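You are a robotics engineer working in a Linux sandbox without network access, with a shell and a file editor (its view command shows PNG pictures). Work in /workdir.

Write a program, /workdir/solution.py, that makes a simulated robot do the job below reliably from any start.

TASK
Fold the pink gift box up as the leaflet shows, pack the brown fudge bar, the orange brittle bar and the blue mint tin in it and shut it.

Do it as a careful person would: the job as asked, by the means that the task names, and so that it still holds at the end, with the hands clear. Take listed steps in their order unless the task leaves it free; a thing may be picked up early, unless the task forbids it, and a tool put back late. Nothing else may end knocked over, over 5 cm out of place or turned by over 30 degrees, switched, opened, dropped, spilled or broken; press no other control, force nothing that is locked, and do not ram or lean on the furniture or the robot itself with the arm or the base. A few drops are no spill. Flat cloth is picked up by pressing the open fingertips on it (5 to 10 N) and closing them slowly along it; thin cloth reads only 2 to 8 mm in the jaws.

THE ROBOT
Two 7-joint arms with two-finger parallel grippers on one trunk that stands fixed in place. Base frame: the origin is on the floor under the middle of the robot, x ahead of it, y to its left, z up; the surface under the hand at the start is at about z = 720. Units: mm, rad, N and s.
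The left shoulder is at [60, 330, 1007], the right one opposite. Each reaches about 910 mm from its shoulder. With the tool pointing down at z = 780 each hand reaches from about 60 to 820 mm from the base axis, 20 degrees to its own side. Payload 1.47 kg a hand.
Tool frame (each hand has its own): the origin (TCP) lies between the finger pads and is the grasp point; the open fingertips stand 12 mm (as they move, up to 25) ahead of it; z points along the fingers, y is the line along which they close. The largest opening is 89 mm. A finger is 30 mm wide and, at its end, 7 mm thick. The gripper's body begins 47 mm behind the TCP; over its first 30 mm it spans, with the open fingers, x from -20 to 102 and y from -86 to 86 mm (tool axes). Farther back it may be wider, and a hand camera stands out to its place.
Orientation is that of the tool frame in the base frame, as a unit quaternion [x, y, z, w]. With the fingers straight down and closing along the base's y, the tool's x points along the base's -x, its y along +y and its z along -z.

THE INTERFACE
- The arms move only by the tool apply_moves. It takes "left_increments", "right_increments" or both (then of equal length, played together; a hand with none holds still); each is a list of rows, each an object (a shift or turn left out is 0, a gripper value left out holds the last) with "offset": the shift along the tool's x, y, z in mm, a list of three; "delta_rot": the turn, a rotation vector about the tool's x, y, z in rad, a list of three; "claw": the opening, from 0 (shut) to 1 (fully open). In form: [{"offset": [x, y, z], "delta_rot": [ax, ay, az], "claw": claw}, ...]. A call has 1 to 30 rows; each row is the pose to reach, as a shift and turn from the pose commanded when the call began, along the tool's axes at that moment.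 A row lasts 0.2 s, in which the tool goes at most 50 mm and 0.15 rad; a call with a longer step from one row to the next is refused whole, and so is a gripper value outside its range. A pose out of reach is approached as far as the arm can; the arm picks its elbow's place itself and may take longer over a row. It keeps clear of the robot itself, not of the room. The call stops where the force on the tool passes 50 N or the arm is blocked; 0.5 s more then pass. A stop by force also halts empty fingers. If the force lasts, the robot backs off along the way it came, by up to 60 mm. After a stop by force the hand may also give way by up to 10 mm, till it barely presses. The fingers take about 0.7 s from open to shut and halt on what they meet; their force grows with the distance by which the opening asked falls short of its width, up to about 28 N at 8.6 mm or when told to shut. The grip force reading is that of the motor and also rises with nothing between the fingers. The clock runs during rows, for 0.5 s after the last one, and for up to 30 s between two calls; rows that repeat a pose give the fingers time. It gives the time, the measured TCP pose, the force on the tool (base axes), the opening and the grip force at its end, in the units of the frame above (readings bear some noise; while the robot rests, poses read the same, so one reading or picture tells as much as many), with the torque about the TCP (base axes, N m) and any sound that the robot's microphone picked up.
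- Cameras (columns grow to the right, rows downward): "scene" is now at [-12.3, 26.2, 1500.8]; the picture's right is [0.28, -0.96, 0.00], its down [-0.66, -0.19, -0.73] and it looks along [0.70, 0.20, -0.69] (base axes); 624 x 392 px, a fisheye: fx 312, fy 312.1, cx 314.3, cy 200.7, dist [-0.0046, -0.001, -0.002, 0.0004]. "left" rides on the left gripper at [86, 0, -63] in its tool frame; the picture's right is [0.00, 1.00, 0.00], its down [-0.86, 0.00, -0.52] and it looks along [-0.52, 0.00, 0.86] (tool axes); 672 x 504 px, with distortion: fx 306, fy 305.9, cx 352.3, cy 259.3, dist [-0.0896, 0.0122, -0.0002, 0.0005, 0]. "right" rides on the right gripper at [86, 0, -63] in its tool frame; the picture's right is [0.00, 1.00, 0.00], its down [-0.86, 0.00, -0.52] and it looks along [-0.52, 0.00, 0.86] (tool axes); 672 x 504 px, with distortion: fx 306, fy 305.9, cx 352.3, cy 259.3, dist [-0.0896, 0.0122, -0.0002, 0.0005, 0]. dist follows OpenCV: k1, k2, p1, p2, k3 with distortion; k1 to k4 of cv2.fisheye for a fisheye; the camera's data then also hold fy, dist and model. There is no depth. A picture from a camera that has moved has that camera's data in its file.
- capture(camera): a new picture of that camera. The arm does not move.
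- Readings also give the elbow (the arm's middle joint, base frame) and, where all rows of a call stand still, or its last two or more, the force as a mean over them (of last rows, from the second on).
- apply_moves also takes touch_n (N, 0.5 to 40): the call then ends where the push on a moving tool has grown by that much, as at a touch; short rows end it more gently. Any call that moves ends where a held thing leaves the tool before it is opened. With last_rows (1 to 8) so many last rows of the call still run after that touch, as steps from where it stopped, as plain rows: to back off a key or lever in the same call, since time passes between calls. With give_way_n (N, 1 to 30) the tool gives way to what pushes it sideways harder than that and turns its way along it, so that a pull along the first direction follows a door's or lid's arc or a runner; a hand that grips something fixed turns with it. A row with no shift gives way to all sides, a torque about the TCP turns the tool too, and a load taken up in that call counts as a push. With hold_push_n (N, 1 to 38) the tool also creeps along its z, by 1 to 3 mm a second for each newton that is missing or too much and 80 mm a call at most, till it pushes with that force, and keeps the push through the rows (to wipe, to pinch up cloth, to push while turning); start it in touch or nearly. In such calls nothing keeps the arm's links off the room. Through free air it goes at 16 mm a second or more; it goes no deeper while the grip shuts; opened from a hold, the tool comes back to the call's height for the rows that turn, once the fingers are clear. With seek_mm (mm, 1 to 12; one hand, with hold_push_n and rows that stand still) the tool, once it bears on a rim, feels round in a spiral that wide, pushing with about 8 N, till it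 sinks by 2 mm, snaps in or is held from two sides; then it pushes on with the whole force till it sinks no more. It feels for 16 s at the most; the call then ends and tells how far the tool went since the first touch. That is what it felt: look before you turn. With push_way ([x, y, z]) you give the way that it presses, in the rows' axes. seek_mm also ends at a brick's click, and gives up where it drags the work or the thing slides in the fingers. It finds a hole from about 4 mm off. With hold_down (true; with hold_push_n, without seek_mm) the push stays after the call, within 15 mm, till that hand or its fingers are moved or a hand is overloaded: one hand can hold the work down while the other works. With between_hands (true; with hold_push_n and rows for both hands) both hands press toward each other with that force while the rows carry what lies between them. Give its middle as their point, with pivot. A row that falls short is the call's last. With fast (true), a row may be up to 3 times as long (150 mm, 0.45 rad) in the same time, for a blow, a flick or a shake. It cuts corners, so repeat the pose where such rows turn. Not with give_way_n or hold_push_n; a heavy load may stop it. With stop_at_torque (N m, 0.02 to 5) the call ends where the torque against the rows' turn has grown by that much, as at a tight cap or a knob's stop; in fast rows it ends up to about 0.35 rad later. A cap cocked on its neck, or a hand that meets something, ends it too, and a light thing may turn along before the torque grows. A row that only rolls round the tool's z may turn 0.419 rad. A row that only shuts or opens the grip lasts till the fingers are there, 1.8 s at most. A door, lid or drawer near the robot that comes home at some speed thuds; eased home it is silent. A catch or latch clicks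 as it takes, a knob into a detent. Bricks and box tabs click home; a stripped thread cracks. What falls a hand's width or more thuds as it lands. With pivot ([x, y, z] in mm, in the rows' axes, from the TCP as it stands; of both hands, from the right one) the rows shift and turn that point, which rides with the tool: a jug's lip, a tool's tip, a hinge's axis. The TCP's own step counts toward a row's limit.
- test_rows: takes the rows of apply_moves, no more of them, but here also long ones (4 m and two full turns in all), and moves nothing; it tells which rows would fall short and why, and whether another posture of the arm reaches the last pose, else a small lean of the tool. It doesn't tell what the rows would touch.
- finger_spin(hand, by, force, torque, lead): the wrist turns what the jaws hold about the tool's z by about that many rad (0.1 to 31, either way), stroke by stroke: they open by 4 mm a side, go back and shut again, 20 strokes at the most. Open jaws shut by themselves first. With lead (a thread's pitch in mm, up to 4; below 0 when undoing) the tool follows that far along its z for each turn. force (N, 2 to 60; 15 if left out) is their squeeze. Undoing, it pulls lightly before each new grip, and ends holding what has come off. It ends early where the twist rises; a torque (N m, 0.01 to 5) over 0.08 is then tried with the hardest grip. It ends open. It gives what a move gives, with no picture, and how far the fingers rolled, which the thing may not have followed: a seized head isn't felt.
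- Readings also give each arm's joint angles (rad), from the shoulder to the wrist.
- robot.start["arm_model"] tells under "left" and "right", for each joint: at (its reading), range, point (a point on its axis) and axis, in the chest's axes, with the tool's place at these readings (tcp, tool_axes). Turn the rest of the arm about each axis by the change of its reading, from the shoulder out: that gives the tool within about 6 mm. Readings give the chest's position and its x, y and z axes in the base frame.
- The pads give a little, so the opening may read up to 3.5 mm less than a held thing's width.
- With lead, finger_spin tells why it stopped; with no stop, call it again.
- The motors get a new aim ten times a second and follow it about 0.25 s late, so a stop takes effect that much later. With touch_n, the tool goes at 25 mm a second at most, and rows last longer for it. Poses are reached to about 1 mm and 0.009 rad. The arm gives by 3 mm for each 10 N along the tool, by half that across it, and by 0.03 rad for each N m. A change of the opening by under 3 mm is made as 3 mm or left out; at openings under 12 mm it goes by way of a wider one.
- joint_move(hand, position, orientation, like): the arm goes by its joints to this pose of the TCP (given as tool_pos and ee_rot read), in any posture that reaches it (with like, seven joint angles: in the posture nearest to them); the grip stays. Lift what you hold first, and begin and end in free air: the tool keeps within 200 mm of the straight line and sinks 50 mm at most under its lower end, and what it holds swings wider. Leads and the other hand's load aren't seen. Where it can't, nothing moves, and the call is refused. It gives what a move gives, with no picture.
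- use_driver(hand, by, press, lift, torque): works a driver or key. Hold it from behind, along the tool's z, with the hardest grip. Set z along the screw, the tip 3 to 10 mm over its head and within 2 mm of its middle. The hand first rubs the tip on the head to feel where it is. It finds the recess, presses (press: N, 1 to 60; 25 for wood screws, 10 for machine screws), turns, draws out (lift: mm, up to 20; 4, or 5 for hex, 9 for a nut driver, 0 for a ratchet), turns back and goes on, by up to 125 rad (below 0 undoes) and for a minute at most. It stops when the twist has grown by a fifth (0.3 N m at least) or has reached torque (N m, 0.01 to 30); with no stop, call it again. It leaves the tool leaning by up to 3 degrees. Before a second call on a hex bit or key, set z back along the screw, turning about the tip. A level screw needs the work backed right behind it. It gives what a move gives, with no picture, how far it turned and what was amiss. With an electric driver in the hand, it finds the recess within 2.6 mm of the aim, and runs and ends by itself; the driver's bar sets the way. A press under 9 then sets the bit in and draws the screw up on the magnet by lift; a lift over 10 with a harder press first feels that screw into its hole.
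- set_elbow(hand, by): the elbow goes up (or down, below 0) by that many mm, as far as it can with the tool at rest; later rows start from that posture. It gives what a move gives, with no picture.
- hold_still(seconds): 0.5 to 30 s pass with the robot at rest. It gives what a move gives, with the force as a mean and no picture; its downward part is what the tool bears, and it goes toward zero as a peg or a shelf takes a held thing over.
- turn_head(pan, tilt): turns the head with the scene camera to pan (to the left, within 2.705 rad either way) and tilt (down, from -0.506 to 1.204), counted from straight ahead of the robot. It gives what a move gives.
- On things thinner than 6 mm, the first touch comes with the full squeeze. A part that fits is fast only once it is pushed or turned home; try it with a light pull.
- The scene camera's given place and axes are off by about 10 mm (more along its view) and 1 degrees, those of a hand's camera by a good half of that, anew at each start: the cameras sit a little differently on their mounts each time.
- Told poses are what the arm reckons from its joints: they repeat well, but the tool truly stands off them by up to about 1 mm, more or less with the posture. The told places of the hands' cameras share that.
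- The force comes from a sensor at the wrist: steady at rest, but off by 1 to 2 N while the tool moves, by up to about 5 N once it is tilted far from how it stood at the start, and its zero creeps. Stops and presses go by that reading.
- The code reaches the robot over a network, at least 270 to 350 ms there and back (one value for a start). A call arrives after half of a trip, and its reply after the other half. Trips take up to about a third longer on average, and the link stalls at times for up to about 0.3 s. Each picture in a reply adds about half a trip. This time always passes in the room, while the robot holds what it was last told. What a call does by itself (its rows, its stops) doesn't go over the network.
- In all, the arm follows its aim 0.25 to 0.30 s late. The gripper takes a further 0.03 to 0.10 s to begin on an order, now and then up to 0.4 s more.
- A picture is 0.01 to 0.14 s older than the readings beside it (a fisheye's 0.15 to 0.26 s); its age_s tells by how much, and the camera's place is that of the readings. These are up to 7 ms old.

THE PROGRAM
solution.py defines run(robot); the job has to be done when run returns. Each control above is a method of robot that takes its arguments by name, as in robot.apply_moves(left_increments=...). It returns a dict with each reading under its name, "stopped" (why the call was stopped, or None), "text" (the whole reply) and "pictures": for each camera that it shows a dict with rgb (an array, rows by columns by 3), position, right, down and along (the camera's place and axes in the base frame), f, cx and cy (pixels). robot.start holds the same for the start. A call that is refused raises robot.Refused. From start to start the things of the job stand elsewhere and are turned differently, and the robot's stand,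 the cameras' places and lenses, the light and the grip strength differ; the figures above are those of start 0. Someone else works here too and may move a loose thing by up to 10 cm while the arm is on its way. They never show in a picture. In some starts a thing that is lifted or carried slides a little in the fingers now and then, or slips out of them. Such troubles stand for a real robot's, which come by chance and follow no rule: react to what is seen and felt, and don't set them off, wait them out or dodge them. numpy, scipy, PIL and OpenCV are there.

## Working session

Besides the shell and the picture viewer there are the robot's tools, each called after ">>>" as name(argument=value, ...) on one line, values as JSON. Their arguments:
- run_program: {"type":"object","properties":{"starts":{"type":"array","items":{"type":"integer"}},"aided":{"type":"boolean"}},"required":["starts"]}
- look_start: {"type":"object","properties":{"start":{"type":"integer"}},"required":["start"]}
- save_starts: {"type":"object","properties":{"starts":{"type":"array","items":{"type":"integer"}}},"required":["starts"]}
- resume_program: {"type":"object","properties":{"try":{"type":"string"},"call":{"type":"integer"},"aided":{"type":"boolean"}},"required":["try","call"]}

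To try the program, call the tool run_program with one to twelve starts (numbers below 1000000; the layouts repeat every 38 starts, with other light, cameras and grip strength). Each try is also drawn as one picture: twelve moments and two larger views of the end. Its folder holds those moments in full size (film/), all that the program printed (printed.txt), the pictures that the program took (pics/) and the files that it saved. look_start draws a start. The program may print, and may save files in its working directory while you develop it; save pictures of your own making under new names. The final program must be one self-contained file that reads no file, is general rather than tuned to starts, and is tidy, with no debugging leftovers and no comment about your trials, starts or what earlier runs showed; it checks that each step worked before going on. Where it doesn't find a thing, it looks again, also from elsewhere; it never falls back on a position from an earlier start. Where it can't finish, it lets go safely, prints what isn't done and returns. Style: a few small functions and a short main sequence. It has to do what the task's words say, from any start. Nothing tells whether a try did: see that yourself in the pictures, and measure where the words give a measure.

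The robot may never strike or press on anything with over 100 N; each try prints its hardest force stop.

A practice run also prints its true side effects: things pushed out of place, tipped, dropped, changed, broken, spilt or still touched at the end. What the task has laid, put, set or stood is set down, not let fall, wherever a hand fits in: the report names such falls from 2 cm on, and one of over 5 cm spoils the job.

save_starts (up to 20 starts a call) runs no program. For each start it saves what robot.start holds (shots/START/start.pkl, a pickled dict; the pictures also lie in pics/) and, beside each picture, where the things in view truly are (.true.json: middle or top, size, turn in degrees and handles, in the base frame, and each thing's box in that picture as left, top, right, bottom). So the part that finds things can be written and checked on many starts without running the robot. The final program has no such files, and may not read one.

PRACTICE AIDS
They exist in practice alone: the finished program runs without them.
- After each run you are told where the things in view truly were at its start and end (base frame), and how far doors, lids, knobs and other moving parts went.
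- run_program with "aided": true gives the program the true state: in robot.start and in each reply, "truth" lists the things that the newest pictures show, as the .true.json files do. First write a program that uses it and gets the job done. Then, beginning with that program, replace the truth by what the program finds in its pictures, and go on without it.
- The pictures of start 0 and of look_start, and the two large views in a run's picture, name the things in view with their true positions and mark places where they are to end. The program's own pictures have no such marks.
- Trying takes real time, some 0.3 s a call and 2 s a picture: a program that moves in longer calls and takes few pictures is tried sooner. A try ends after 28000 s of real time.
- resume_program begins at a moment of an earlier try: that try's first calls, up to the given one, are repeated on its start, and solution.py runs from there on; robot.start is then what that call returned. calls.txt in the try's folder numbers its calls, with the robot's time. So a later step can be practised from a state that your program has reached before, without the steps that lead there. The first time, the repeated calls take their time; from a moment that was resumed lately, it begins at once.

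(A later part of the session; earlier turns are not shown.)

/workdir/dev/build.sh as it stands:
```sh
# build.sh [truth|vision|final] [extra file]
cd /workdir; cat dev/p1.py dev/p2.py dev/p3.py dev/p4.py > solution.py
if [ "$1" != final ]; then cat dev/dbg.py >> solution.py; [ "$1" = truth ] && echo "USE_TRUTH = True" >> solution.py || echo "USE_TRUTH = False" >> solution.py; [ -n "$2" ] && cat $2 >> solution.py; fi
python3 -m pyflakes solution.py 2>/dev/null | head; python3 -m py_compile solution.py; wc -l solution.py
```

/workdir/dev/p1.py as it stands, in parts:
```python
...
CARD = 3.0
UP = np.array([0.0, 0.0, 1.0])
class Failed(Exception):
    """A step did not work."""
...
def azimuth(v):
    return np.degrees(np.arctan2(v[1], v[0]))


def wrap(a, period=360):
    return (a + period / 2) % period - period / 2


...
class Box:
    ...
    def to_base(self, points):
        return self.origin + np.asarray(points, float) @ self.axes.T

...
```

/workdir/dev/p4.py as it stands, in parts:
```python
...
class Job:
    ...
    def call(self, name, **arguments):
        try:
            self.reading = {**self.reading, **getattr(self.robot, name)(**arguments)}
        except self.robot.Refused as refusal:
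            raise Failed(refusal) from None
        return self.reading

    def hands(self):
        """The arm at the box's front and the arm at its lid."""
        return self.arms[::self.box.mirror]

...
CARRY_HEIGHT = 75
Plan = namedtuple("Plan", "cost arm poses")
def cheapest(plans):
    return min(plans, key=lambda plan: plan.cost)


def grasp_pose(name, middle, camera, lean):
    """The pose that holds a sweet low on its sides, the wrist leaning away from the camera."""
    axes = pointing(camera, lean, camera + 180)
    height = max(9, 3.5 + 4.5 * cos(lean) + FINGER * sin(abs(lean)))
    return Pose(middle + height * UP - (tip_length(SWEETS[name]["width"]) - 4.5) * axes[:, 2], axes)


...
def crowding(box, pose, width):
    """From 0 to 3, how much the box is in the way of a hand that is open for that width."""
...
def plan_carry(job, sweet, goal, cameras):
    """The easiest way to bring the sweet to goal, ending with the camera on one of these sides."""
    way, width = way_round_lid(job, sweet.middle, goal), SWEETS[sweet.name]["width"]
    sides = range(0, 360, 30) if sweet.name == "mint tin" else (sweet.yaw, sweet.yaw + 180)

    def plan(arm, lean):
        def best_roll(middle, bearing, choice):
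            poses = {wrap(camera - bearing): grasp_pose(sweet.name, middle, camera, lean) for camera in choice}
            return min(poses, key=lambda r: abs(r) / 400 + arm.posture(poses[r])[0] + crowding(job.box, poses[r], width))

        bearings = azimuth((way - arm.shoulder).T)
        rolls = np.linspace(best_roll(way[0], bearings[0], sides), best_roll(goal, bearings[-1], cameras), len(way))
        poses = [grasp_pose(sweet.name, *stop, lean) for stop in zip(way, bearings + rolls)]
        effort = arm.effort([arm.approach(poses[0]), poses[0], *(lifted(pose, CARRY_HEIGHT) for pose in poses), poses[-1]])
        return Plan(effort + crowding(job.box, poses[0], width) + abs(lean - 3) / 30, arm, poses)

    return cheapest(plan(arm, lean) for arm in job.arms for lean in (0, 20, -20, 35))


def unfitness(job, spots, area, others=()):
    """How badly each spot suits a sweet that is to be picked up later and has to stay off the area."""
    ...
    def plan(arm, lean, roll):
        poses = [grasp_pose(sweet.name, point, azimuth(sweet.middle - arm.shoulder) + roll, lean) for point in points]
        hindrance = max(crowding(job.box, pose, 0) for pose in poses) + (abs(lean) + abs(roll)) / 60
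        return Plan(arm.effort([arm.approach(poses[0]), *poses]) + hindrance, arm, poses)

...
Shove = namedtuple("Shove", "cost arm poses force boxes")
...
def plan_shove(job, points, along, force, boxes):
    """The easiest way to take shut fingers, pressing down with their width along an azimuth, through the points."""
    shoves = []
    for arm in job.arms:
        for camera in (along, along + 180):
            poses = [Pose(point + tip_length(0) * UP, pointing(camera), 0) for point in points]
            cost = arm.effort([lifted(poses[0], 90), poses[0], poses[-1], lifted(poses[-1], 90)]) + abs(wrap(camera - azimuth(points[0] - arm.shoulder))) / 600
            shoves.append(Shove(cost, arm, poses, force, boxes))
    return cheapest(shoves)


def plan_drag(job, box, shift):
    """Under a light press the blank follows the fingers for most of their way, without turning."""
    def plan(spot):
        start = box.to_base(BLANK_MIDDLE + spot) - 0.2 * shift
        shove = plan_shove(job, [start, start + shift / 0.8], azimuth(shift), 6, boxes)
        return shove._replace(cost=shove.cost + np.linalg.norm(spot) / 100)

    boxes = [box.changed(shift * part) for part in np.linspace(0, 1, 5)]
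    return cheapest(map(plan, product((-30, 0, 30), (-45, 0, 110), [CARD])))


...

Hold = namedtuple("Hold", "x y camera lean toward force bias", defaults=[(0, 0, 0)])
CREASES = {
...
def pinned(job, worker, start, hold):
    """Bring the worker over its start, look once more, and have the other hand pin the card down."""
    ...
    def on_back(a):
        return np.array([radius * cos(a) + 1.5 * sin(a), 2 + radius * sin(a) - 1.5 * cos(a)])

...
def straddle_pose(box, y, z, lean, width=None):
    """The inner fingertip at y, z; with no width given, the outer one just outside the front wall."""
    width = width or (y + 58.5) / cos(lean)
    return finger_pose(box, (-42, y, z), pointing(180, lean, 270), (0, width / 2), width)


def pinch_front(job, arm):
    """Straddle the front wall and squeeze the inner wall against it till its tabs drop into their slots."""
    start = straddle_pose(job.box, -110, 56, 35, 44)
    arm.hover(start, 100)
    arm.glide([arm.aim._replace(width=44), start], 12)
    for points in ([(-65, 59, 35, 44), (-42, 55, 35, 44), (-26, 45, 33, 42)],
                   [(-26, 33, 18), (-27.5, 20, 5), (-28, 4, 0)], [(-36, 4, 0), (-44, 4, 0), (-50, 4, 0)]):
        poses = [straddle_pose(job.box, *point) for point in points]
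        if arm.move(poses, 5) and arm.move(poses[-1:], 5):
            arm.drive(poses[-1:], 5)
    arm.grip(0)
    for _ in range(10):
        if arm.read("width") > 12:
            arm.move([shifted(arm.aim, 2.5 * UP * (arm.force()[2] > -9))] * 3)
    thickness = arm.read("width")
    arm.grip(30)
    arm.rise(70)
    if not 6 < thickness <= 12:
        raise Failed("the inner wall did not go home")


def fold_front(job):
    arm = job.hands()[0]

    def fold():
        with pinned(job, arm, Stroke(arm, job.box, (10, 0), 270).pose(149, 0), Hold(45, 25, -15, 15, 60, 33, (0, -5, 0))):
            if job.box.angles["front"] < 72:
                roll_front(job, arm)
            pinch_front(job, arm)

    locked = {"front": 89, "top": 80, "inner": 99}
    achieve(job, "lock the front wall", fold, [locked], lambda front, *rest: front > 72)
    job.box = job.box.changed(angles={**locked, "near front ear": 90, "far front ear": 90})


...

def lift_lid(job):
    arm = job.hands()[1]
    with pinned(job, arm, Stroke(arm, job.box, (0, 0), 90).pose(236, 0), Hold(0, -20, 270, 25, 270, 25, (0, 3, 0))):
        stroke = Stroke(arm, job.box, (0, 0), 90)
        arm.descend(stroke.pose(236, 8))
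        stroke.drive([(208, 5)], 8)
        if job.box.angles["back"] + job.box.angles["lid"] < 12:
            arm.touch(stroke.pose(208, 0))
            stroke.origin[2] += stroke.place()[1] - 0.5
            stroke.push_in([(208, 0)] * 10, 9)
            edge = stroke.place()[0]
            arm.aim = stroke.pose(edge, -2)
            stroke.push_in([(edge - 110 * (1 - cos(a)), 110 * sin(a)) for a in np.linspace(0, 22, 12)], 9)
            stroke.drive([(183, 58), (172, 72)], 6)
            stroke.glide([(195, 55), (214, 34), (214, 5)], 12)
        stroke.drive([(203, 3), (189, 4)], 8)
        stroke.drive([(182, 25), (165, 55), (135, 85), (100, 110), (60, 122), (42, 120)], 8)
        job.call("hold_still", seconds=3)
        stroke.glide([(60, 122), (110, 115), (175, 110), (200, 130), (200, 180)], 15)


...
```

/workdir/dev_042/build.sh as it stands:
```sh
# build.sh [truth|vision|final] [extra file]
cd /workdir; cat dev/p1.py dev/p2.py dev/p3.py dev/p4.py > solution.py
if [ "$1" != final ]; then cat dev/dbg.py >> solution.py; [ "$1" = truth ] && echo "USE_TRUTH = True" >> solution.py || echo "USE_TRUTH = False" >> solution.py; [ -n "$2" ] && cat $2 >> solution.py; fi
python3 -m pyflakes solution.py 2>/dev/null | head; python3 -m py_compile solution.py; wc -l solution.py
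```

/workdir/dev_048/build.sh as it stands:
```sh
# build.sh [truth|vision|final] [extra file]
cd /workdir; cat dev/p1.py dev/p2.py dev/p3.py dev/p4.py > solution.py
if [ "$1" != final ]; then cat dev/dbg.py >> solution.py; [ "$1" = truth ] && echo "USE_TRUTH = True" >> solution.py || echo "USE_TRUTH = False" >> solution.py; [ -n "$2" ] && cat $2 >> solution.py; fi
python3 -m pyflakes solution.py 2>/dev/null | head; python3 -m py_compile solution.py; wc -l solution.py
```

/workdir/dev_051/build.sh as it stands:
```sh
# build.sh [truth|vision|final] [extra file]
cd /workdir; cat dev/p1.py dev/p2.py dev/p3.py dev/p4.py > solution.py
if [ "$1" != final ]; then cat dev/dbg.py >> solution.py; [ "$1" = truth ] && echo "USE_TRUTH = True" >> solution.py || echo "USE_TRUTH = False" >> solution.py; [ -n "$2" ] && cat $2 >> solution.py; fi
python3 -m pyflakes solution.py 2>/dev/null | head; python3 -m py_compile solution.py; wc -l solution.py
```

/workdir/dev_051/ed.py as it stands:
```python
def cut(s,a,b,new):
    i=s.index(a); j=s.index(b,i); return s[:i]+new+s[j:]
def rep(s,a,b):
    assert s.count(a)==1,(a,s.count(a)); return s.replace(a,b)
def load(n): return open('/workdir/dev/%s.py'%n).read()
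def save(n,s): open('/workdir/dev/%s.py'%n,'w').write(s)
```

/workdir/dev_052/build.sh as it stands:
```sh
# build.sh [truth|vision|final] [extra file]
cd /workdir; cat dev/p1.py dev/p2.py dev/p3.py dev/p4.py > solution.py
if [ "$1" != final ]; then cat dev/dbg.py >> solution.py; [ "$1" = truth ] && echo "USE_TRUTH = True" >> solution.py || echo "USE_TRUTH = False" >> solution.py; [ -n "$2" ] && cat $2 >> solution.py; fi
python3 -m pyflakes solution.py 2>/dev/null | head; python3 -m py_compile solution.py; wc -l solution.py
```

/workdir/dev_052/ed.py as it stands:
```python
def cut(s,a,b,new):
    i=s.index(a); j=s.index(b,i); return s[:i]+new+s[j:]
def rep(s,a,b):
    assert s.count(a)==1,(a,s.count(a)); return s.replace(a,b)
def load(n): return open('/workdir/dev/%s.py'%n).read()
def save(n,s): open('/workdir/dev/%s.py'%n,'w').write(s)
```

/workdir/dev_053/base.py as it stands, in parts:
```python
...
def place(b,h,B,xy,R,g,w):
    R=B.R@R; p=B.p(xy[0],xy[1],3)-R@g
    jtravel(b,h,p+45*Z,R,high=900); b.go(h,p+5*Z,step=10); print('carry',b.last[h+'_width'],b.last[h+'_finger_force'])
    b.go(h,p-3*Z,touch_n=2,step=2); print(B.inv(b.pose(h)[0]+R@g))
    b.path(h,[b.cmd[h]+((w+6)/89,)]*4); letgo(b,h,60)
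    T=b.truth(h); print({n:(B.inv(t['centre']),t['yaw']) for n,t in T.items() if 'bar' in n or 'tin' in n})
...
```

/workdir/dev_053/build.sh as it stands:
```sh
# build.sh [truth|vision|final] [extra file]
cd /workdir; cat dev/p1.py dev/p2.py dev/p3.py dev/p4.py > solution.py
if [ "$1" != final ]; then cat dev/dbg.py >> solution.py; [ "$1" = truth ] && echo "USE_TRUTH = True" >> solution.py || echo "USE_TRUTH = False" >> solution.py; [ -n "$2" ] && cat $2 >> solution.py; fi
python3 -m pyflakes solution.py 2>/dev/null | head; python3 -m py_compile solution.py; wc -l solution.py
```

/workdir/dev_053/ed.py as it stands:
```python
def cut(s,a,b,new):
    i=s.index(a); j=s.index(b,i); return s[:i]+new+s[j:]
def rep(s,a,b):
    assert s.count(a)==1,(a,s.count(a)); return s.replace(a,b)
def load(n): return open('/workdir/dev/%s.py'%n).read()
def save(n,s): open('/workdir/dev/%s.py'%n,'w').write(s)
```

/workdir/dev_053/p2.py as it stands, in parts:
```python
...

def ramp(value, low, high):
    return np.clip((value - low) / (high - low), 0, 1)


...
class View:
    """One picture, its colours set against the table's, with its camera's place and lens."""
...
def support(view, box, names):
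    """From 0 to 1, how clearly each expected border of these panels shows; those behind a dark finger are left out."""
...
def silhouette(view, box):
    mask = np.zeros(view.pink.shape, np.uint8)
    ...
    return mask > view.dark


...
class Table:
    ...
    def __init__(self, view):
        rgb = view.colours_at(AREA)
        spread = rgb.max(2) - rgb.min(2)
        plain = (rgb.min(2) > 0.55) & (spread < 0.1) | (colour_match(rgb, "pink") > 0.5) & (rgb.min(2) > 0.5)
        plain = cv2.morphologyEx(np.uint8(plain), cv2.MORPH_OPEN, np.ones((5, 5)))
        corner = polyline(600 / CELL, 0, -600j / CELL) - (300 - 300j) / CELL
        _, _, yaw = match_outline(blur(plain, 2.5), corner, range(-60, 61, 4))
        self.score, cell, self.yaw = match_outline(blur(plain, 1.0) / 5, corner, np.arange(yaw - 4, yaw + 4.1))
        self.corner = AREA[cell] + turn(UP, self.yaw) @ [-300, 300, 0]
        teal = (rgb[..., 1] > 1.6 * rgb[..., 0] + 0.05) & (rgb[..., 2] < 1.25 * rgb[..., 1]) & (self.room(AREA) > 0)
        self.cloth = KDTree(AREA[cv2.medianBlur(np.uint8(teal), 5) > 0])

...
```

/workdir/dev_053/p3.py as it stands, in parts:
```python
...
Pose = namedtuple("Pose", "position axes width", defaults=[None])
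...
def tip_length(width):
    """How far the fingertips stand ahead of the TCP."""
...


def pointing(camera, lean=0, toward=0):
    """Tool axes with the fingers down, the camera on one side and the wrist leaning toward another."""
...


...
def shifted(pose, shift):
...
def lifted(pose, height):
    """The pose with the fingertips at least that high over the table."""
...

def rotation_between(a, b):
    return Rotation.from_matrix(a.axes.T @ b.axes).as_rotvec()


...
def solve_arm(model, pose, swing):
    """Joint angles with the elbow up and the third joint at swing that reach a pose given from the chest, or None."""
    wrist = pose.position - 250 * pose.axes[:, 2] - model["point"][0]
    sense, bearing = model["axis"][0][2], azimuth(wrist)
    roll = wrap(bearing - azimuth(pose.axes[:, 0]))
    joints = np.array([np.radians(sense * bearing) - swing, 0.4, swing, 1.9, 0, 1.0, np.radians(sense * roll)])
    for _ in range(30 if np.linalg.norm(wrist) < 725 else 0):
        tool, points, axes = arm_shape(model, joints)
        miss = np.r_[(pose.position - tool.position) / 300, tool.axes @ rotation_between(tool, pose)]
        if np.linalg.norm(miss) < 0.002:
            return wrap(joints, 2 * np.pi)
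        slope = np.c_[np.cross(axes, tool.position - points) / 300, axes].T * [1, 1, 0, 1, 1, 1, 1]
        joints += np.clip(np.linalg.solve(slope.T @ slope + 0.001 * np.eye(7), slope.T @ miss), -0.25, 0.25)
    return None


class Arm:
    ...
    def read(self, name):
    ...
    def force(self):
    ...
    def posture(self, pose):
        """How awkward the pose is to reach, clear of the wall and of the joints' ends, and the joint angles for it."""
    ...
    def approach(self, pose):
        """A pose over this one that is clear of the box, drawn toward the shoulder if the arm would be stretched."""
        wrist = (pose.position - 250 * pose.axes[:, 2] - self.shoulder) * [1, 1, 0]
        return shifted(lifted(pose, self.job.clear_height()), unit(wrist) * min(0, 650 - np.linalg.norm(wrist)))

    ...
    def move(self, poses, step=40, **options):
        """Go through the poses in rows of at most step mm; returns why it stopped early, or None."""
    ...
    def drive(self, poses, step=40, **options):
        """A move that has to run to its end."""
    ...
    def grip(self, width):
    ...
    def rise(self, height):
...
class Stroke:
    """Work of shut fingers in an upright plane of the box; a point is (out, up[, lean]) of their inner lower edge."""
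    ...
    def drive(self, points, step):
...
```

```bash
cd /workdir && python3 - <<'E'
exec(open('/workdir/dev/ed.py').read())
s=load('p4')
s=cut(s,'''    for points in ([(-65, 59, 35, 44)''','def fold_front','''    try:
        for points in ([(-65, 59, 35, 44), (-42, 55, 35, 44), (-26, 45, 33, 42)],
                       [(-26, 33, 18), (-27.5, 20, 5), (-28, 4, 0)], [(-36, 4, 0), (-44, 4, 0), (-50, 4, 0)]):
            poses = [straddle_pose(job.box, *point) for point in points]
            if arm.move(poses, 5) and arm.move(poses[-1:], 5):
                arm.drive(poses[-1:], 5)
        arm.grip(0)
        for _ in range(10):
            if arm.read("width") > LOCKED_WALL:
                arm.move([shifted(arm.aim, 2.5 * UP * (arm.force()[2] > -9))] * 3)
        if not 2 * CARD < arm.read("width") <= LOCKED_WALL:
            raise Failed("the inner wall did not go home")
    finally:
        arm.grip(max(30, arm.read("width")))
        arm.rise(70)


''')
s=rep(s,'''Hold = namedtuple(''','''LOCKED_WALL = 12
Hold = namedtuple(''')
save('p4',s)
E
bash dev/build.sh final; awk 'length>120 {print FILENAME":"FNR": "$0}' dev/p?.py
```

```text
1604 solution.py
dev/p2.py:48:     """The picture with the table as white, and a guess for over-exposed channels: pink also shows in blue over green."""
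dev/p2.py:65:         self.dark = cv2.morphologyEx(np.uint8((self.rgb.max(2) < 0.3) & (self.pink < 0.5)), cv2.MORPH_OPEN, np.ones((9, 9)))
dev/p2.py:214:         score += (view.pink[silhouette(view, box)] - 0.5).sum() * size / 25 + (support(view, box, names) - 0.45).sum() / size
dev/p3.py:9: HAND_CORNERS = np.array([[-20, 80, -50], [-20, -80, -50], [20, 80, -50], [20, -80, -50], [105, 25, -60], [105, -25, -60]])
dev/p3.py:116:         wrists = np.array([pose.position - 250 * pose.axes[:, 2] for pose in poses])[:, :2] * [1, np.sign(self.shoulder[1])]
dev/p4.py:37:         return [View(c, self.call("capture", camera=c)["pictures"][c], *self.cameras[c]) for c in cameras or self.cameras]
dev/p4.py:217:             return min(poses, key=lambda r: abs(r) / 400 + arm.posture(poses[r])[0] + crowding(job.box, poses[r], width))
dev/p4.py:222:         effort = arm.effort([arm.approach(poses[0]), poses[0], *(lifted(pose, CARRY_HEIGHT) for pose in poses), poses[-1]])
dev/p4.py:352: FINGER_ROOM = np.array([(x * s, y, 0) for s in (1, -1) for x, y in ((165, 15), (136, -55), (40, -183), (153, 158), (13, 273))])
dev/p4.py:363:         arms = (spots + box.to_base([(-125, -62, 0), (-40, 15, 0), (-145, 15, 0), (133, 158, 0)]) - [fore, fore, aft, aft])[..., :2]
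dev/p4.py:380:             cost = arm.effort([lifted(poses[0], 90), poses[0], poses[-1], lifted(poses[-1], 90)]) + abs(wrap(camera - azimuth(points[0] - arm.shoulder))) / 600
dev/p4.py:529:             if azimuth(stroke.place() - [0, 2]) > azimuth(on_back(angle - 3) - [0, 2]) or np.linalg.norm(arm.force()) > 22:
dev/p4.py:614:         with pinned(job, arm, Stroke(arm, job.box, (10, 0), 270).pose(149, 0), Hold(45, 25, -15, 15, 60, 33, (0, -5, 0))):
```

```bash
cd /workdir && python3 - <<'E'
exec(open('/workdir/dev/ed.py').read())
s=load('p2')
s=rep(s,'"""The picture with the table as white, and a guess for over-exposed channels: pink also shows in blue over green."""','"""The picture with the table as white and over-exposed channels guessed: pink also shows as blue over green."""')
s=rep(s,'''        self.dark = cv2.morphologyEx(np.uint8((self.rgb.max(2) < 0.3) & (self.pink < 0.5)), cv2.MORPH_OPEN, np.ones((9, 9)))
''','''        self.dark = without_specks((self.rgb.max(2) < 0.3) & (self.pink < 0.5), 9)
''')
s=rep(s,'''        plain = cv2.morphologyEx(np.uint8(plain), cv2.MORPH_OPEN, np.ones((5, 5)))
''','''        plain = without_specks(plain, 5)
''')
s=rep(s,'''def ramp(value''','''def without_specks(mask, size):
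    return cv2.morphologyEx(np.uint8(mask), cv2.MORPH_OPEN, np.ones((size, size)))


def ramp(value''')
s=rep(s,'''        score += (view.pink[silhouette(view, box)] - 0.5).sum() * size / 25 + (support(view, box, names) - 0.45).sum() / size
''','''        score += (view.pink[silhouette(view, box)] - 0.5).sum() * size / 25
        score += (support(view, box, names) - 0.45).sum() / size
''')
save('p2',s)
s=load('p3')
s=rep(s,'HAND_CORNERS = np.array([[-20, 80, -50], [-20, -80, -50], [20, 80, -50], [20, -80, -50], [105, 25, -60], [105, -25, -60]])',
 'HAND_CORNERS = np.array([*product((-20, 20), (-80, 80), [-50]), (105, -25, -60), (105, 25, -60)])')
s=rep(s,'''def rotation_between(a, b):''','''def wrist_of(pose):
    return pose.position - 250 * pose.axes[:, 2]


def rotation_between(a, b):''')
s=rep(s,'''    wrist = pose.position - 250 * pose.axes[:, 2] - model["point"][0]''','''    wrist = wrist_of(pose) - model["point"][0]''')
s=rep(s,'''np.array([pose.position - 250 * pose.axes[:, 2] for pose in poses])''','''np.array([wrist_of(pose) for pose in poses])''')
s=rep(s,'''(pose.position - 250 * pose.axes[:, 2] - self.shoulder)''','''(wrist_of(pose) - self.shoulder)''')
save('p3',s)
s=load('p4')
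s=rep(s,'''        return [View(c, self.call("capture", camera=c)["pictures"][c], *self.cameras[c]) for c in cameras or self.cameras]
''','''        return [View(camera, self.call("capture", camera=camera)["pictures"][camera], *self.cameras[camera])
                for camera in cameras or self.cameras]
''')
s=cut(s,'''    def plan(arm, lean):
        def best_roll''','''    return cheapest(plan(arm, lean) for arm''','''    def plan(arm, lean):
        def best_roll(middle, bearing, choice):
            def cost(camera):
                pose = grasp_pose(sweet.name, middle, camera, lean)
                return abs(wrap(camera - bearing)) / 400 + arm.posture(pose)[0] + crowding(job.box, pose, width)

            return wrap(min(choice, key=cost) - bearing)

        bearings = azimuth((way - arm.shoulder).T)
        rolls = np.linspace(best_roll(way[0], bearings[0], sides), best_roll(goal, bearings[-1], cameras), len(way))
        poses = [grasp_pose(sweet.name, *stop, lean) for stop in zip(way, bearings + rolls)]
        passed = [arm.approach(poses[0]), poses[0], *(lifted(pose, CARRY_HEIGHT) for pose in poses), poses[-1]]
        return Plan(arm.effort(passed) + crowding(job.box, poses[0], width) + abs(lean - 3) / 30, arm, poses)

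''')
s=rep(s,'''FINGER_ROOM = np.array([(x * s, y, 0) for s in (1, -1) for x, y in ((165, 15), (136, -55), (40, -183), (153, 158), (13, 273))])''',
'''FINGER_ROOM = np.array([(x * side, y, 0) for side in (1, -1)
                        for x, y in ((165, 15), (136, -55), (40, -183), (153, 158), (13, 273))])''')
s=rep(s,'''        arms = (spots + box.to_base([(-125, -62, 0), (-40, 15, 0), (-145, 15, 0), (133, 158, 0)]) - [fore, fore, aft, aft])[..., :2]
''','''        hardest = box.to_base([(-125, -62, 0), (-40, 15, 0), (-145, 15, 0), (133, 158, 0)])
        arms = (spots + hardest - [fore, fore, aft, aft])[..., :2]
''')
s=cut(s,'''    shoves = []
    for arm in job.arms:''','def plan_drag','''    def plan(arm, camera):
        poses = [Pose(point + tip_length(0) * UP, pointing(camera), 0) for point in points]
        effort = arm.effort([lifted(poses[0], 90), poses[0], poses[-1], lifted(poses[-1], 90)])
        roll = wrap(camera - azimuth(points[0] - arm.shoulder))
        return Shove(effort + abs(roll) / 600, arm, poses, force, boxes)

    return cheapest(plan(arm, camera) for arm in job.arms for camera in (along, along + 180))


''')
s=rep(s,'''            if azimuth(stroke.place() - [0, 2]) > azimuth(on_back(angle - 3) - [0, 2]) or np.linalg.norm(arm.force()) > 22:
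''','''            short = azimuth(on_back(angle) - [0, 2]) - azimuth(stroke.place() - [0, 2])
            if short < 3 or np.linalg.norm(arm.force()) > 22:
''')
s=rep(s,'''        with pinned(job, arm, Stroke(arm, job.box, (10, 0), 270).pose(149, 0), Hold(45, 25, -15, 15, 60, 33, (0, -5, 0))):
''','''        start = Stroke(arm, job.box, (10, 0), 270).pose(149, 0)
        with pinned(job, arm, start, Hold(45, 25, -15, 15, 60, 33, (0, -5, 0))):
''')
s=rep(s,'''def lift_lid(job):
    arm = job.hands()[1]
    with pinned(job, arm, Stroke(arm, job.box, (0, 0), 90).pose(236, 0), Hold(0, -20, 270, 25, 270, 25, (0, 3, 0))):
        stroke = Stroke(arm, job.box, (0, 0), 90)
''','''def lift_lid(job):
    """Pry the lid off the table by the flap's crease, get under it and swing it up together with the back wall."""
    arm = job.hands()[1]
    stroke = Stroke(arm, job.box, (0, 0), 90)
    with pinned(job, arm, stroke.pose(236, 0), Hold(0, -20, 270, 25, 270, 25, (0, 3, 0))):
''')
save('p4',s)
E
bash dev/build.sh final; awk 'length>120 {print FILENAME":"FNR": "$0}' dev/p?.py; cat dev/mockall.sh; bash dev/mockall.sh 2>&1 | tail -42 | cut -c1-150
```

```text
1622 solution.py
cd /workdir; (ARMS=5 python3 dev/mock.py $(seq 0 18) > /tmp/m1.txt 2>&1 & ARMS=5 python3 dev/mock.py $(seq 19 37) > /tmp/m2.txt 2>&1; wait); cat /tmp/m1.txt /tmp/m2.txt | uniq | grep -v 'wall.*overviews/park/hover:l' | grep -B1 -v '^[0-9]' | grep -v '^--' | cut -c1-170 | head -60; grep -E '^(24|33) ' /tmp/m2.txt
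11 546,-45,-70 -> 536,12,0 r:b0[-0.2]>430,-260 rS50(0.0) rS20(-0.2) rD170(0.3) l:f0[0.0] r:b0[-0.1] r:m-20[0.6] t=970 pics=106
      pack_sweets wall 12 pack_next/carry/carry/pick_up/hover:r
18 589,-183,-63 -> 530,-19,-180 r:f0[-0.2]>440,-370 rS-50(-0.1) rS-50(0.3) rD137(-0.0) rS-17(-0.2) rD29(-0.0) r:f0[-0.2] r:b0[-0.1] r:m20[0.3] t=1026 
   sink 25 to 795 ['carry', 'carry', 'bring']
24 647,259,26 -> 520,80,5 l:f0[-0.1]>340,300 r:b0[0.0]>650,-110 lS-21(-0.4) lD170(-0.2) lD65(-0.0) l:f0[-0.1] r:b-20[0.9] l:m35[0.9] t=992 pics=110
33 532,-515,-37 -> 487,-99,173 r:f0[-0.2]>310,-550 r:b0[-0.3]>710,-200 r:m20[0.0]>830,-330 rS-50(-0.3) rD170(-0.4) rS-50(-0.4) rS-50(-0.5) rD170(-0.2)
```

```bash
cd /workdir && bash dev/build.sh final && grep -c truth solution.py
```

```text
1622 solution.py
0
```

>>> run_program(starts=[76,77,78,79,80,81,82,83,84,85,86,87])

```text
start 76: the program ran to its end; ended at 1150 s after 539 calls; force stops 0; side effects: none; picture: runs/057_start76/film.png
truly, at the start (base frame, mm): pink gift box middle [578.0, -157.0, 721.0], turned 162.0 degrees; brown fudge bar middle [395.0, -17.0, 728.0], turned 39.0 degrees; pink gift box inside top [577.0, -159.0, 723.0], turned 162.0 degrees; orange brittle bar middle [352.0, -178.0, 728.0], turned -81.0 degrees; blue mint tin middle [807.0, -279.0, 728.0], turned 98.0 degrees; pink gift box right lid wing middle [444.0, -271.0, 721.0], turned to 0.0 degrees (shut 90.0, open 0.0); pink gift box lid flap middle [510.0, -360.0, 721.0], turned to 0.0 degrees (shut 90.0, open 0.0); pink gift box lid middle [531.0, -297.0, 721.0], turned to 0.0 degrees (shut 90.0, open 0.0); pink gift box right back ear middle [458.0, -197.0, 721.0], turned to 0.0 degrees (shut 90.0, open 0.0);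 pink gift box back wall middle [554.0, -230.0, 721.0], turned to 0.0 degrees (shut 90.0, open 0.0); pink gift box left lid wing middle [617.0, -328.0, 721.0], turned to 0.0 degrees (shut 90.0, open 0.0); pink gift box right side middle [482.0, -125.0, 721.0], turned to -0.0 degrees (shut 90.0, open 0.0); pink gift box left back ear middle [650.0, -261.0, 721.0], turned to 0.0 degrees (shut 90.0, open 0.0); pink gift box left side middle [674.0, -189.0, 721.0], turned to -0.0 degrees (shut 90.0, open 0.0); pink gift box right front ear middle [506.0, -52.0, 721.0], turned to -0.0 degrees (shut 90.0, open 0.0); pink gift box front wall middle [602.0, -85.0, 721.0], turned to -0.0 degrees (shut 90.0, open 0.0)
truly, at the end (base frame, mm): pink gift box inside top [538.0, -32.0, 723.0], turned 179.0 degrees; pink gift box back wall middle [537.0, -88.0, 741.0], turned to 86.7 degrees (shut 90.0, open 0.0); pink gift box right lid wing middle [461.0, -34.0, 746.0], turned to 93.0 degrees (shut 90.0, open 0.0); pink gift box right side middle [457.0, -29.0, 741.0], turned to 90.8 degrees (shut 90.0, open 0.0); pink gift box lid middle [538.0, -37.0, 760.0], turned to 93.3 degrees (shut 90.0, open 0.0); pink gift box wall top middle [538.0, 23.0, 761.0], turned to 80.8 degrees (shut 90.0, open 0.0); pink gift box front wall middle [538.0, 27.0, 741.0], turned to 89.3 degrees (shut 90.0, open 0.0); pink gift box inner wall middle [538.0, 20.0, 742.0], turned to 98.0 degrees (shut 90.0, open 0.0); pink gift box lid flap middle [538.0, 15.0, 745.0], turned to 86.0 degrees (shut 90.0, open 0.0)
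truly, parts that move: pink gift box right lid wing turns from 90 (shut) to 0 (open) degrees: 0 at the start, 0 to 157.4 on the way, 93 at the end; pink gift box lid flap turns from 90 (shut) to 0 (open) degrees: 0 at the start, 0 to 114.9 on the way, 86 at the end; pink gift box lid turns from 90 (shut) to 0 (open) degrees: 0 at the start, 0 to 93.3 on the way, 93.3 at the end; pink gift box right back ear turns from 90 (shut) to 0 (open) degrees: 0 at the start, -72.7 to 153.2 on the way, 89.3 at the end; pink gift box back wall turns from 90 (shut) to 0 (open) degrees: 0 at the start, -0.3 to 91.1 on the way, 86.7 at the end; pink gift box left lid wing turns from 90 (shut) to 0 (open) degrees: 0 at the start, 0 to 168.3 on the way, 99 at the end; pink gift box right side turns from 90 (shut) to 0 (open) degrees: -0 at the start, -0 to 158.6 on the way, 90.8 at the end; pink gift box left back ear turns from 90 (shut) to 0 (open) degrees: 0 at the start, -77.2 to 151.9 on the way, 89.3 at the end
Trying again to lay the blank ready: the fudge bar has moved
The box is folded, packed and shut.

start 77: the program ran to its end; ended at 1243 s after 571 calls; force stops 0; side effects: none; picture: runs/057_start77/film.png
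truly, at the start (base frame, mm): pink gift box middle [567.0, -147.0, 721.0], turned -163.0 degrees; brown fudge bar middle [399.0, -33.0, 728.0], turned 148.0 degrees; pink gift box inside top [568.0, -149.0, 723.0], turned -163.0 degrees; orange brittle bar middle [360.0, -276.0, 728.0], turned -175.0 degrees; blue mint tin middle [816.0, -320.0, 728.0], turned -125.0 degrees; pink gift box inner wall middle [532.0, -31.0, 721.0], turned to 0.0 degrees (shut 90.0, open 0.0); pink gift box wall top middle [538.0, -52.0, 721.0], turned to -0.0 degrees (shut 90.0, open 0.0); pink gift box front wall middle [545.0, -74.0, 721.0], turned to -0.0 degrees (shut 90.0, open 0.0); pink gift box left front ear middle [641.0, -44.0, 721.0], turned to -0.0 degrees (shut 90.0, open 0.0); pink gift box right front ear middle [448.0, -103.0, 721.0], turned to -0.0 degrees (shut 90.0, open 0.0); pink gift box left side middle [664.0, -118.0, 721.0], turned to -0.0 degrees (shut 90.0, open 0.0); pink gift box right side middle [470.0, -177.0, 721.0], turned to -0.0 degrees (shut 90.0, open 0.0); pink gift box right lid wing middle [524.0, -317.0, 721.0], turned to 0.0 degrees (shut 90.0, open 0.0); pink gift box right back ear middle [493.0, -249.0, 721.0], turned to 0.0 degrees (shut 90.0, open 0.0); pink gift box back wall middle [589.0, -220.0, 721.0], turned to 0.0 degrees (shut 90.0, open 0.0); pink gift box left back ear middle [686.0, -190.0, 721.0], turned to 0.0 degrees (shut 90.0, open 0.0)
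truly, at the end (base frame, mm): pink gift box inside top [539.0, -27.0, 723.0], turned -178.0 degrees; pink gift box back wall middle [541.0, -83.0, 741.0], turned to 86.7 degrees (shut 90.0, open 0.0); pink gift box right lid wing middle [464.0, -33.0, 747.0], turned to 95.3 degrees (shut 90.0, open 0.0); pink gift box right side middle [458.0, -29.0, 741.0], turned to 90.8 degrees (shut 90.0, open 0.0); pink gift box lid middle [539.0, -33.0, 761.0], turned to 93.1 degrees (shut 90.0, open 0.0); pink gift box wall top middle [537.0, 28.0, 761.0], turned to 80.8 degrees (shut 90.0, open 0.0); pink gift box front wall middle [537.0, 31.0, 741.0], turned to 89.3 degrees (shut 90.0, open 0.0); pink gift box inner wall middle [537.0, 24.0, 742.0], turned to 98.0 degrees (shut 90.0, open 0.0); pink gift box lid flap middle [538.0, 20.0, 746.0], turned to 86.1 degrees (shut 90.0, open 0.0)
truly, parts that move: pink gift box inner wall turns from 90 (shut) to 0 (open) degrees: 0 at the start, 0 to 108.5 on the way, 98 at the end; pink gift box wall top turns from 90 (shut) to 0 (open) degrees: -0 at the start, -0 to 98.6 on the way, 80.8 at the end; pink gift box front wall turns from 90 (shut) to 0 (open) degrees: -0 at the start, -0 to 90.8 on the way, 89.3 at the end; pink gift box left front ear turns from 90 (shut) to 0 (open) degrees: -0 at the start, -76.1 to 154.4 on the way, 89.5 at the end; pink gift box right front ear turns from 90 (shut) to 0 (open) degrees: -0 at the start, -74.3 to 153.2 on the way, 89.5 at the end; pink gift box left side turns from 90 (shut) to 0 (open) degrees: -0 at the start, -0 to 159.7 on the way, 90.9 at the end; pink gift box right side turns from 90 (shut) to 0 (open) degrees: -0 at the start, -0 to 159.1 on the way, 90.8 at the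 end; pink gift box right lid wing turns from 90 (shut) to 0 (open) degrees: 0 at the start, 0 to 160.6 on the way, 95.3 at the end
Trying again to pack the brittle bar: the brittle bar has moved
The box is folded, packed and shut.

start 78: the program ran to its end; ended at 1229 s after 557 calls; force stops 0; side effects: none; picture: runs/057_start78/film.png
truly, at the start (base frame, mm): pink gift box middle [508.0, -210.0, 721.0], turned -53.0 degrees; brown fudge bar middle [355.0, 10.0, 728.0], turned -108.0 degrees; pink gift box inside top [510.0, -209.0, 723.0], turned -53.0 degrees; orange brittle bar middle [309.0, -195.0, 728.0], turned 133.0 degrees; blue mint tin middle [717.0, -335.0, 728.0], turned 149.0 degrees; pink gift box left back ear middle [509.0, -84.0, 721.0], turned to 0.0 degrees (shut 90.0, open 0.0); pink gift box left side middle [448.0, -129.0, 721.0], turned to -0.0 degrees (shut 90.0, open 0.0); pink gift box left lid wing middle [574.0, -48.0, 721.0], turned to 0.0 degrees (shut 90.0, open 0.0); pink gift box inner wall middle [411.0, -282.0, 721.0], turned to 0.0 degrees (shut 90.0, open 0.0); pink gift box left front ear middle [386.0, -175.0, 721.0], turned to -0.0 degrees (shut 90.0, open 0.0); pink gift box wall top middle [429.0, -269.0, 721.0], turned to -0.0 degrees (shut 90.0, open 0.0); pink gift box back wall middle [570.0, -165.0, 721.0], turned to 0.0 degrees (shut 90.0, open 0.0); pink gift box front wall middle [447.0, -255.0, 721.0], turned to -0.0 degrees (shut 90.0, open 0.0); pink gift box lid middle [627.0, -122.0, 721.0], turned to 0.0 degrees (shut 90.0, open 0.0); pink gift box right front ear middle [506.0, -337.0, 721.0], turned to -0.0 degrees (shut 90.0, open 0.0); pink gift box lid flap middle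 [680.0, -83.0, 721.0], turned to 0.0 degrees (shut 90.0, open 0.0)
truly, at the end (base frame, mm): pink gift box inside top [537.0, 16.0, 723.0], turned -2.0 degrees; pink gift box back wall middle [539.0, 72.0, 741.0], turned to 86.7 degrees (shut 90.0, open 0.0); pink gift box wall top middle [535.0, -39.0, 761.0], turned to 80.8 degrees (shut 90.0, open 0.0); pink gift box left lid wing middle [461.0, 22.0, 747.0], turned to 94.8 degrees (shut 90.0, open 0.0); pink gift box left side middle [456.0, 17.0, 741.0], turned to 90.9 degrees (shut 90.0, open 0.0); pink gift box lid middle [537.0, 22.0, 761.0], turned to 92.8 degrees (shut 90.0, open 0.0); pink gift box front wall middle [535.0, -42.0, 741.0], turned to 89.3 degrees (shut 90.0, open 0.0); pink gift box lid flap middle [535.0, -31.0, 746.0], turned to 86.4 degrees (shut 90.0, open 0.0); pink gift box inner wall middle [535.0, -35.0, 742.0], turned to 98.0 degrees (shut 90.0, open 0.0)
truly, parts that move: pink gift box left back ear turns from 90 (shut) to 0 (open) degrees: 0 at the start, -72.7 to 156.4 on the way, 89.3 at the end; pink gift box left side turns from 90 (shut) to 0 (open) degrees: -0 at the start, -0 to 158.6 on the way, 90.9 at the end; pink gift box left lid wing turns from 90 (shut) to 0 (open) degrees: 0 at the start, 0 to 159.7 on the way, 94.8 at the end; pink gift box inner wall turns from 90 (shut) to 0 (open) degrees: 0 at the start, 0 to 108.7 on the way, 98 at the end; pink gift box left front ear turns from 90 (shut) to 0 (open) degrees: -0 at the start, -72.7 to 155.2 on the way, 89.5 at the end; pink gift box wall top turns from 90 (shut) to 0 (open) degrees: -0 at the start, -0 to 98.6 on the way, 80.8 at the end; pink gift box back wall turns from 90 (shut) to 0 (open)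 degrees: 0 at the start, -0.3 to 91.1 on the way, 86.7 at the end; pink gift box front wall turns from 90 (shut) to 0 (open) degrees: -0 at the start, -0 to 90.8 on the way, 89.3 at the end
Trying again to lay the blank ready: the brittle bar has moved
The box is folded, packed and shut.

start 79: the program ran to its end; ended at 1243 s after 586 calls; force stops 0; side effects: none; picture: runs/057_start79/film.png
truly, at the start (base frame, mm): pink gift box middle [604.0, -110.0, 721.0], turned 132.0 degrees; brown fudge bar middle [419.0, 67.0, 728.0], turned -34.0 degrees; pink gift box inside top [603.0, -111.0, 723.0], turned 132.0 degrees; orange brittle bar middle [328.0, -175.0, 728.0], turned 127.0 degrees; blue mint tin middle [739.0, -332.0, 728.0], turned -68.0 degrees; pink gift box right side middle [537.0, -34.0, 721.0], turned to -0.0 degrees (shut 90.0, open 0.0); pink gift box right front ear middle [595.0, 17.0, 721.0], turned to -0.0 degrees (shut 90.0, open 0.0); pink gift box lid flap middle [445.0, -252.0, 721.0], turned to 0.0 degrees (shut 90.0, open 0.0); pink gift box right back ear middle [481.0, -85.0, 721.0], turned to 0.0 degrees (shut 90.0, open 0.0); pink gift box left lid wing middle [553.0, -277.0, 721.0], turned to 0.0 degrees (shut 90.0, open 0.0); pink gift box lid middle [494.0, -208.0, 721.0], turned to 0.0 degrees (shut 90.0, open 0.0); pink gift box right lid wing middle [432.0, -141.0, 721.0], turned to 0.0 degrees (shut 90.0, open 0.0); pink gift box left back ear middle [615.0, -235.0, 721.0], turned to 0.0 degrees (shut 90.0, open 0.0); pink gift box back wall middle [547.0, -160.0, 721.0], turned to 0.0 degrees (shut 90.0, open 0.0); pink gift box front wall middle [661.0, -59.0, 721.0], turned to -0.0 degrees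 (shut 90.0, open 0.0); pink gift box wall top middle [678.0, -44.0, 721.0], turned to -0.0 degrees (shut 90.0, open 0.0)
truly, at the end (base frame, mm): pink gift box middle [544.0, 43.0, 721.0], turned -179.0 degrees; brown fudge bar middle [595.0, 48.0, 731.0], turned 89.0 degrees; pink gift box inside top [544.0, 42.0, 723.0], turned -179.0 degrees; orange brittle bar middle [490.0, 47.0, 731.0], turned -87.0 degrees; blue mint tin middle [542.0, 39.0, 731.0], turned -66.0 degrees; pink gift box lid flap middle [546.0, -44.0, 843.0], turned to 54.9 degrees (shut 90.0, open 0.0); pink gift box right lid wing middle [471.0, -42.0, 785.0], turned to 99.4 degrees (shut 90.0, open 0.0); pink gift box wall top middle [543.0, 97.0, 761.0], turned to 81.9 degrees (shut 90.0, open 0.0); pink gift box lid middle [546.0, -54.0, 782.0], turned to 74.2 degrees (shut 90.0, open 0.0); pink gift box front wall middle [543.0, 100.0, 741.0], turned to 89.3 degrees (shut 90.0, open 0.0); pink gift box inner wall middle [543.0, 93.0, 742.0], turned to 96.9 degrees (shut 90.0, open 0.0); pink gift box right side middle [463.0, 42.0, 741.0], turned to 91.2 degrees (shut 90.0, open 0.0); pink gift box right back ear middle [486.0, -12.0, 740.0], turned to 87.2 degrees (shut 90.0, open 0.0); pink gift box left lid wing middle [620.0, -39.0, 785.0], turned to 100.7 degrees (shut 90.0, open 0.0); pink gift box back wall middle [545.0, -33.0, 726.0], turned to 13.0 degrees (shut 90.0, open 0.0)
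truly, parts that move: pink gift box right side turns from 90 (shut) to 0 (open) degrees: -0 at the start, -0 to 159 on the way, 91.2 at the end; pink gift box right front ear turns from 90 (shut) to 0 (open) degrees: -0 at the start, -73.9 to 157.3 on the way, 89.5 at the end; pink gift box lid flap turns from 90 (shut) to 0 (open) degrees: 0 at the start, 0 to 102.1 on the way, 54.9 at the end; pink gift box right back ear turns from 90 (shut) to 0 (open) degrees: 0 at the start, -73.8 to 156.2 on the way, 87.2 at the end; pink gift box left lid wing turns from 90 (shut) to 0 (open) degrees: 0 at the start, 0 to 169.6 on the way, 100.7 at the end; pink gift box lid turns from 90 (shut) to 0 (open) degrees: 0 at the start, 0 to 131.9 on the way, 74.2 at the end; pink gift box right lid wing turns from 90 (shut) to 0 (open) degrees: 0 at the start, 0 to 168.5 on the way, 99.4 at the end; pink gift box left back ear turns from 90 (shut) to 0 (open) degrees: 0 at the start, -77 to 150.4 on the way, 83.5 at the end
Trying again to pack the fudge bar: the fudge bar is not under the hand
The box is folded, packed and shut.

start 80: the program ran to its end; ended at 1363 s after 650 calls; force stops 0; side effects: none; picture: runs/057_start80/film.png
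truly, at the start (base frame, mm): pink gift box middle [653.0, -289.0, 721.0], turned 169.0 degrees; brown fudge bar middle [417.0, 113.0, 728.0], turned 117.0 degrees; pink gift box inside top [652.0, -291.0, 723.0], turned 169.0 degrees; orange brittle bar middle [396.0, -107.0, 728.0], turned 90.0 degrees; blue mint tin middle [820.0, -249.0, 728.0], turned 99.0 degrees; pink gift box right lid wing middle [534.0, -418.0, 721.0], turned to 0.0 degrees (shut 90.0, open 0.0); pink gift box right back ear middle [539.0, -343.0, 721.0], turned to 0.0 degrees (shut 90.0, open 0.0); pink gift box right side middle [553.0, -269.0, 721.0], turned to -0.0 degrees (shut 90.0, open 0.0); pink gift box lid middle [624.0, -433.0, 721.0], turned to 0.0 degrees (shut 90.0, open 0.0); pink gift box lid flap middle [611.0, -499.0, 721.0], turned to 0.0 degrees (shut 90.0, open 0.0); pink gift box back wall middle [638.0, -364.0, 721.0], turned to 0.0 degrees (shut 90.0, open 0.0); pink gift box right front ear middle [569.0, -193.0, 721.0], turned to -0.0 degrees (shut 90.0, open 0.0); pink gift box left lid wing middle [712.0, -453.0, 721.0], turned to 0.0 degrees (shut 90.0, open 0.0); pink gift box front wall middle [668.0, -214.0, 721.0], turned to -0.0 degrees (shut 90.0, open 0.0); pink gift box left back ear middle [737.0, -383.0, 721.0], turned to 0.0 degrees (shut 90.0, open 0.0); pink gift box wall top middle [672.0, -192.0, 721.0], turned to -0.0 degrees (shut 90.0, open 0.0)
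truly, at the end (base frame, mm): pink gift box inside top [539.0, -33.0, 723.0], turned 180.0 degrees; pink gift box back wall middle [539.0, -89.0, 741.0], turned to 86.7 degrees (shut 90.0, open 0.0); pink gift box right lid wing middle [463.0, -36.0, 747.0], turned to 94.1 degrees (shut 90.0, open 0.0); pink gift box right side middle [458.0, -31.0, 741.0], turned to 90.8 degrees (shut 90.0, open 0.0); pink gift box lid middle [539.0, -39.0, 761.0], turned to 93.1 degrees (shut 90.0, open 0.0); pink gift box wall top middle [540.0, 22.0, 761.0], turned to 80.8 degrees (shut 90.0, open 0.0); pink gift box front wall middle [540.0, 25.0, 741.0], turned to 89.3 degrees (shut 90.0, open 0.0); pink gift box inner wall middle [540.0, 18.0, 742.0], turned to 98.0 degrees (shut 90.0, open 0.0); pink gift box lid flap middle [540.0, 14.0, 745.0], turned to 86.1 degrees (shut 90.0, open 0.0)
truly, parts that move: pink gift box right lid wing turns from 90 (shut) to 0 (open) degrees: 0 at the start, 0 to 159.9 on the way, 94.1 at the end; pink gift box right back ear turns from 90 (shut) to 0 (open) degrees: 0 at the start, -73.2 to 153.6 on the way, 89.3 at the end; pink gift box right side turns from 90 (shut) to 0 (open) degrees: -0 at the start, -0 to 158.8 on the way, 90.8 at the end; pink gift box lid turns from 90 (shut) to 0 (open) degrees: 0 at the start, 0 to 93.1 on the way, 93.1 at the end; pink gift box lid flap turns from 90 (shut) to 0 (open) degrees: 0 at the start, 0 to 114.4 on the way, 86.1 at the end; pink gift box back wall turns from 90 (shut) to 0 (open) degrees: 0 at the start, -0.3 to 91.1 on the way, 86.7 at the end; pink gift box right front ear turns from 90 (shut) to 0 (open) degrees: -0 at the start, -73.2 to 154.4 on the way, 89.5 at the end;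 pink gift box left lid wing turns from 90 (shut) to 0 (open) degrees: 0 at the start, 0 to 168.6 on the way, 99.6 at the end
Trying again to lay the blank ready: stopped (right hand): the held thing left the tool; the commanded pose is now the measured one
Trying again to lay the blank ready: the mint tin slipped out
Trying again to pack the fudge bar: stopped (left hand): the held thing left the tool; the commanded pose is now the measured one
Trying again to pack the brittle bar: stopped (right hand): the held thing left the tool; the commanded pose is now the measured one
The box is folded, packed and shut.

start 81: the program ran to its end; ended at 1311 s after 622 calls; force stops 0; side effects: none; picture: runs/057_start81/film.png
truly, at the start (base frame, mm): pink gift box middle [646.0, -85.0, 721.0], turned 131.0 degrees; brown fudge bar middle [362.0, 25.0, 728.0], turned 74.0 degrees; pink gift box inside top [644.0, -86.0, 723.0], turned 131.0 degrees; orange brittle bar middle [355.0, -175.0, 728.0], turned 106.0 degrees; blue mint tin middle [734.0, -267.0, 728.0], turned -145.0 degrees; pink gift box right front ear middle [637.0, 42.0, 721.0], turned to -0.0 degrees (shut 90.0, open 0.0); pink gift box right side middle [579.0, -9.0, 721.0], turned to -0.0 degrees (shut 90.0, open 0.0); pink gift box lid flap middle [485.0, -226.0, 721.0], turned to 0.0 degrees (shut 90.0, open 0.0); pink gift box left lid wing middle [594.0, -252.0, 721.0], turned to 0.0 degrees (shut 90.0, open 0.0); pink gift box lid middle [535.0, -182.0, 721.0], turned to 0.0 degrees (shut 90.0, open 0.0); pink gift box right back ear middle [522.0, -59.0, 721.0], turned to 0.0 degrees (shut 90.0, open 0.0); pink gift box wall top middle [720.0, -19.0, 721.0], turned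 to -0.0 degrees (shut 90.0, open 0.0); pink gift box inner wall middle [737.0, -4.0, 721.0], turned to 0.0 degrees (shut 90.0, open 0.0); pink gift box front wall middle [703.0, -34.0, 721.0], turned to -0.0 degrees (shut 90.0, open 0.0); pink gift box right lid wing middle [473.0, -116.0, 721.0], turned to 0.0 degrees (shut 90.0, open 0.0); pink gift box back wall middle [588.0, -135.0, 721.0], turned to 0.0 degrees (shut 90.0, open 0.0)
truly, at the end (base frame, mm): pink gift box inside top [535.0, -26.0, 723.0], turned 179.0 degrees; pink gift box back wall middle [534.0, -82.0, 741.0], turned to 86.8 degrees (shut 90.0, open 0.0); pink gift box right lid wing middle [459.0, -28.0, 746.0], turned to 93.3 degrees (shut 90.0, open 0.0); pink gift box lid middle [535.0, -32.0, 760.0], turned to 93.4 degrees (shut 90.0, open 0.0); pink gift box right side middle [454.0, -23.0, 741.0], turned to 90.8 degrees (shut 90.0, open 0.0); pink gift box wall top middle [535.0, 29.0, 761.0], turned to 80.8 degrees (shut 90.0, open 0.0); pink gift box front wall middle [536.0, 32.0, 741.0], turned to 89.3 degrees (shut 90.0, open 0.0); pink gift box inner wall middle [535.0, 25.0, 742.0], turned to 98.0 degrees (shut 90.0, open 0.0); pink gift box lid flap middle [535.0, 21.0, 745.0], turned to 85.9 degrees (shut 90.0, open 0.0)
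truly, parts that move: pink gift box right front ear turns from 90 (shut) to 0 (open) degrees: -0 at the start, -73.1 to 154.3 on the way, 89.5 at the end; pink gift box right side turns from 90 (shut) to 0 (open) degrees: -0 at the start, -0 to 158.7 on the way, 90.8 at the end; pink gift box lid flap turns from 90 (shut) to 0 (open) degrees: 0 at the start, 0 to 114.9 on the way, 85.9 at the end; pink gift box left lid wing turns from 90 (shut) to 0 (open) degrees: 0 at the start, 0 to 170.3 on the way, 99.1 at the end; pink gift box lid turns from 90 (shut) to 0 (open) degrees: 0 at the start, 0 to 93.4 on the way, 93.4 at the end; pink gift box right back ear turns from 90 (shut) to 0 (open) degrees: 0 at the start, -73.1 to 155.6 on the way, 89.3 at the end; pink gift box wall top turns from 90 (shut) to 0 (open) degrees: -0 at the start, -0 to 98.5 on the way, 80.8 at the end; pink gift box inner wall turns from 90 (shut) to 0 (open) degrees: 0 at the start, 0 to 108.9 on the way, 98 at the end
Trying again to pack the fudge bar: stopped (left hand): the held thing left the tool; the commanded pose is now the measured one
The box is folded, packed and shut.

start 82: the program ran to its end; ended at 1098 s after 510 calls; force stops 0; side effects: none; picture: runs/057_start82/film.png
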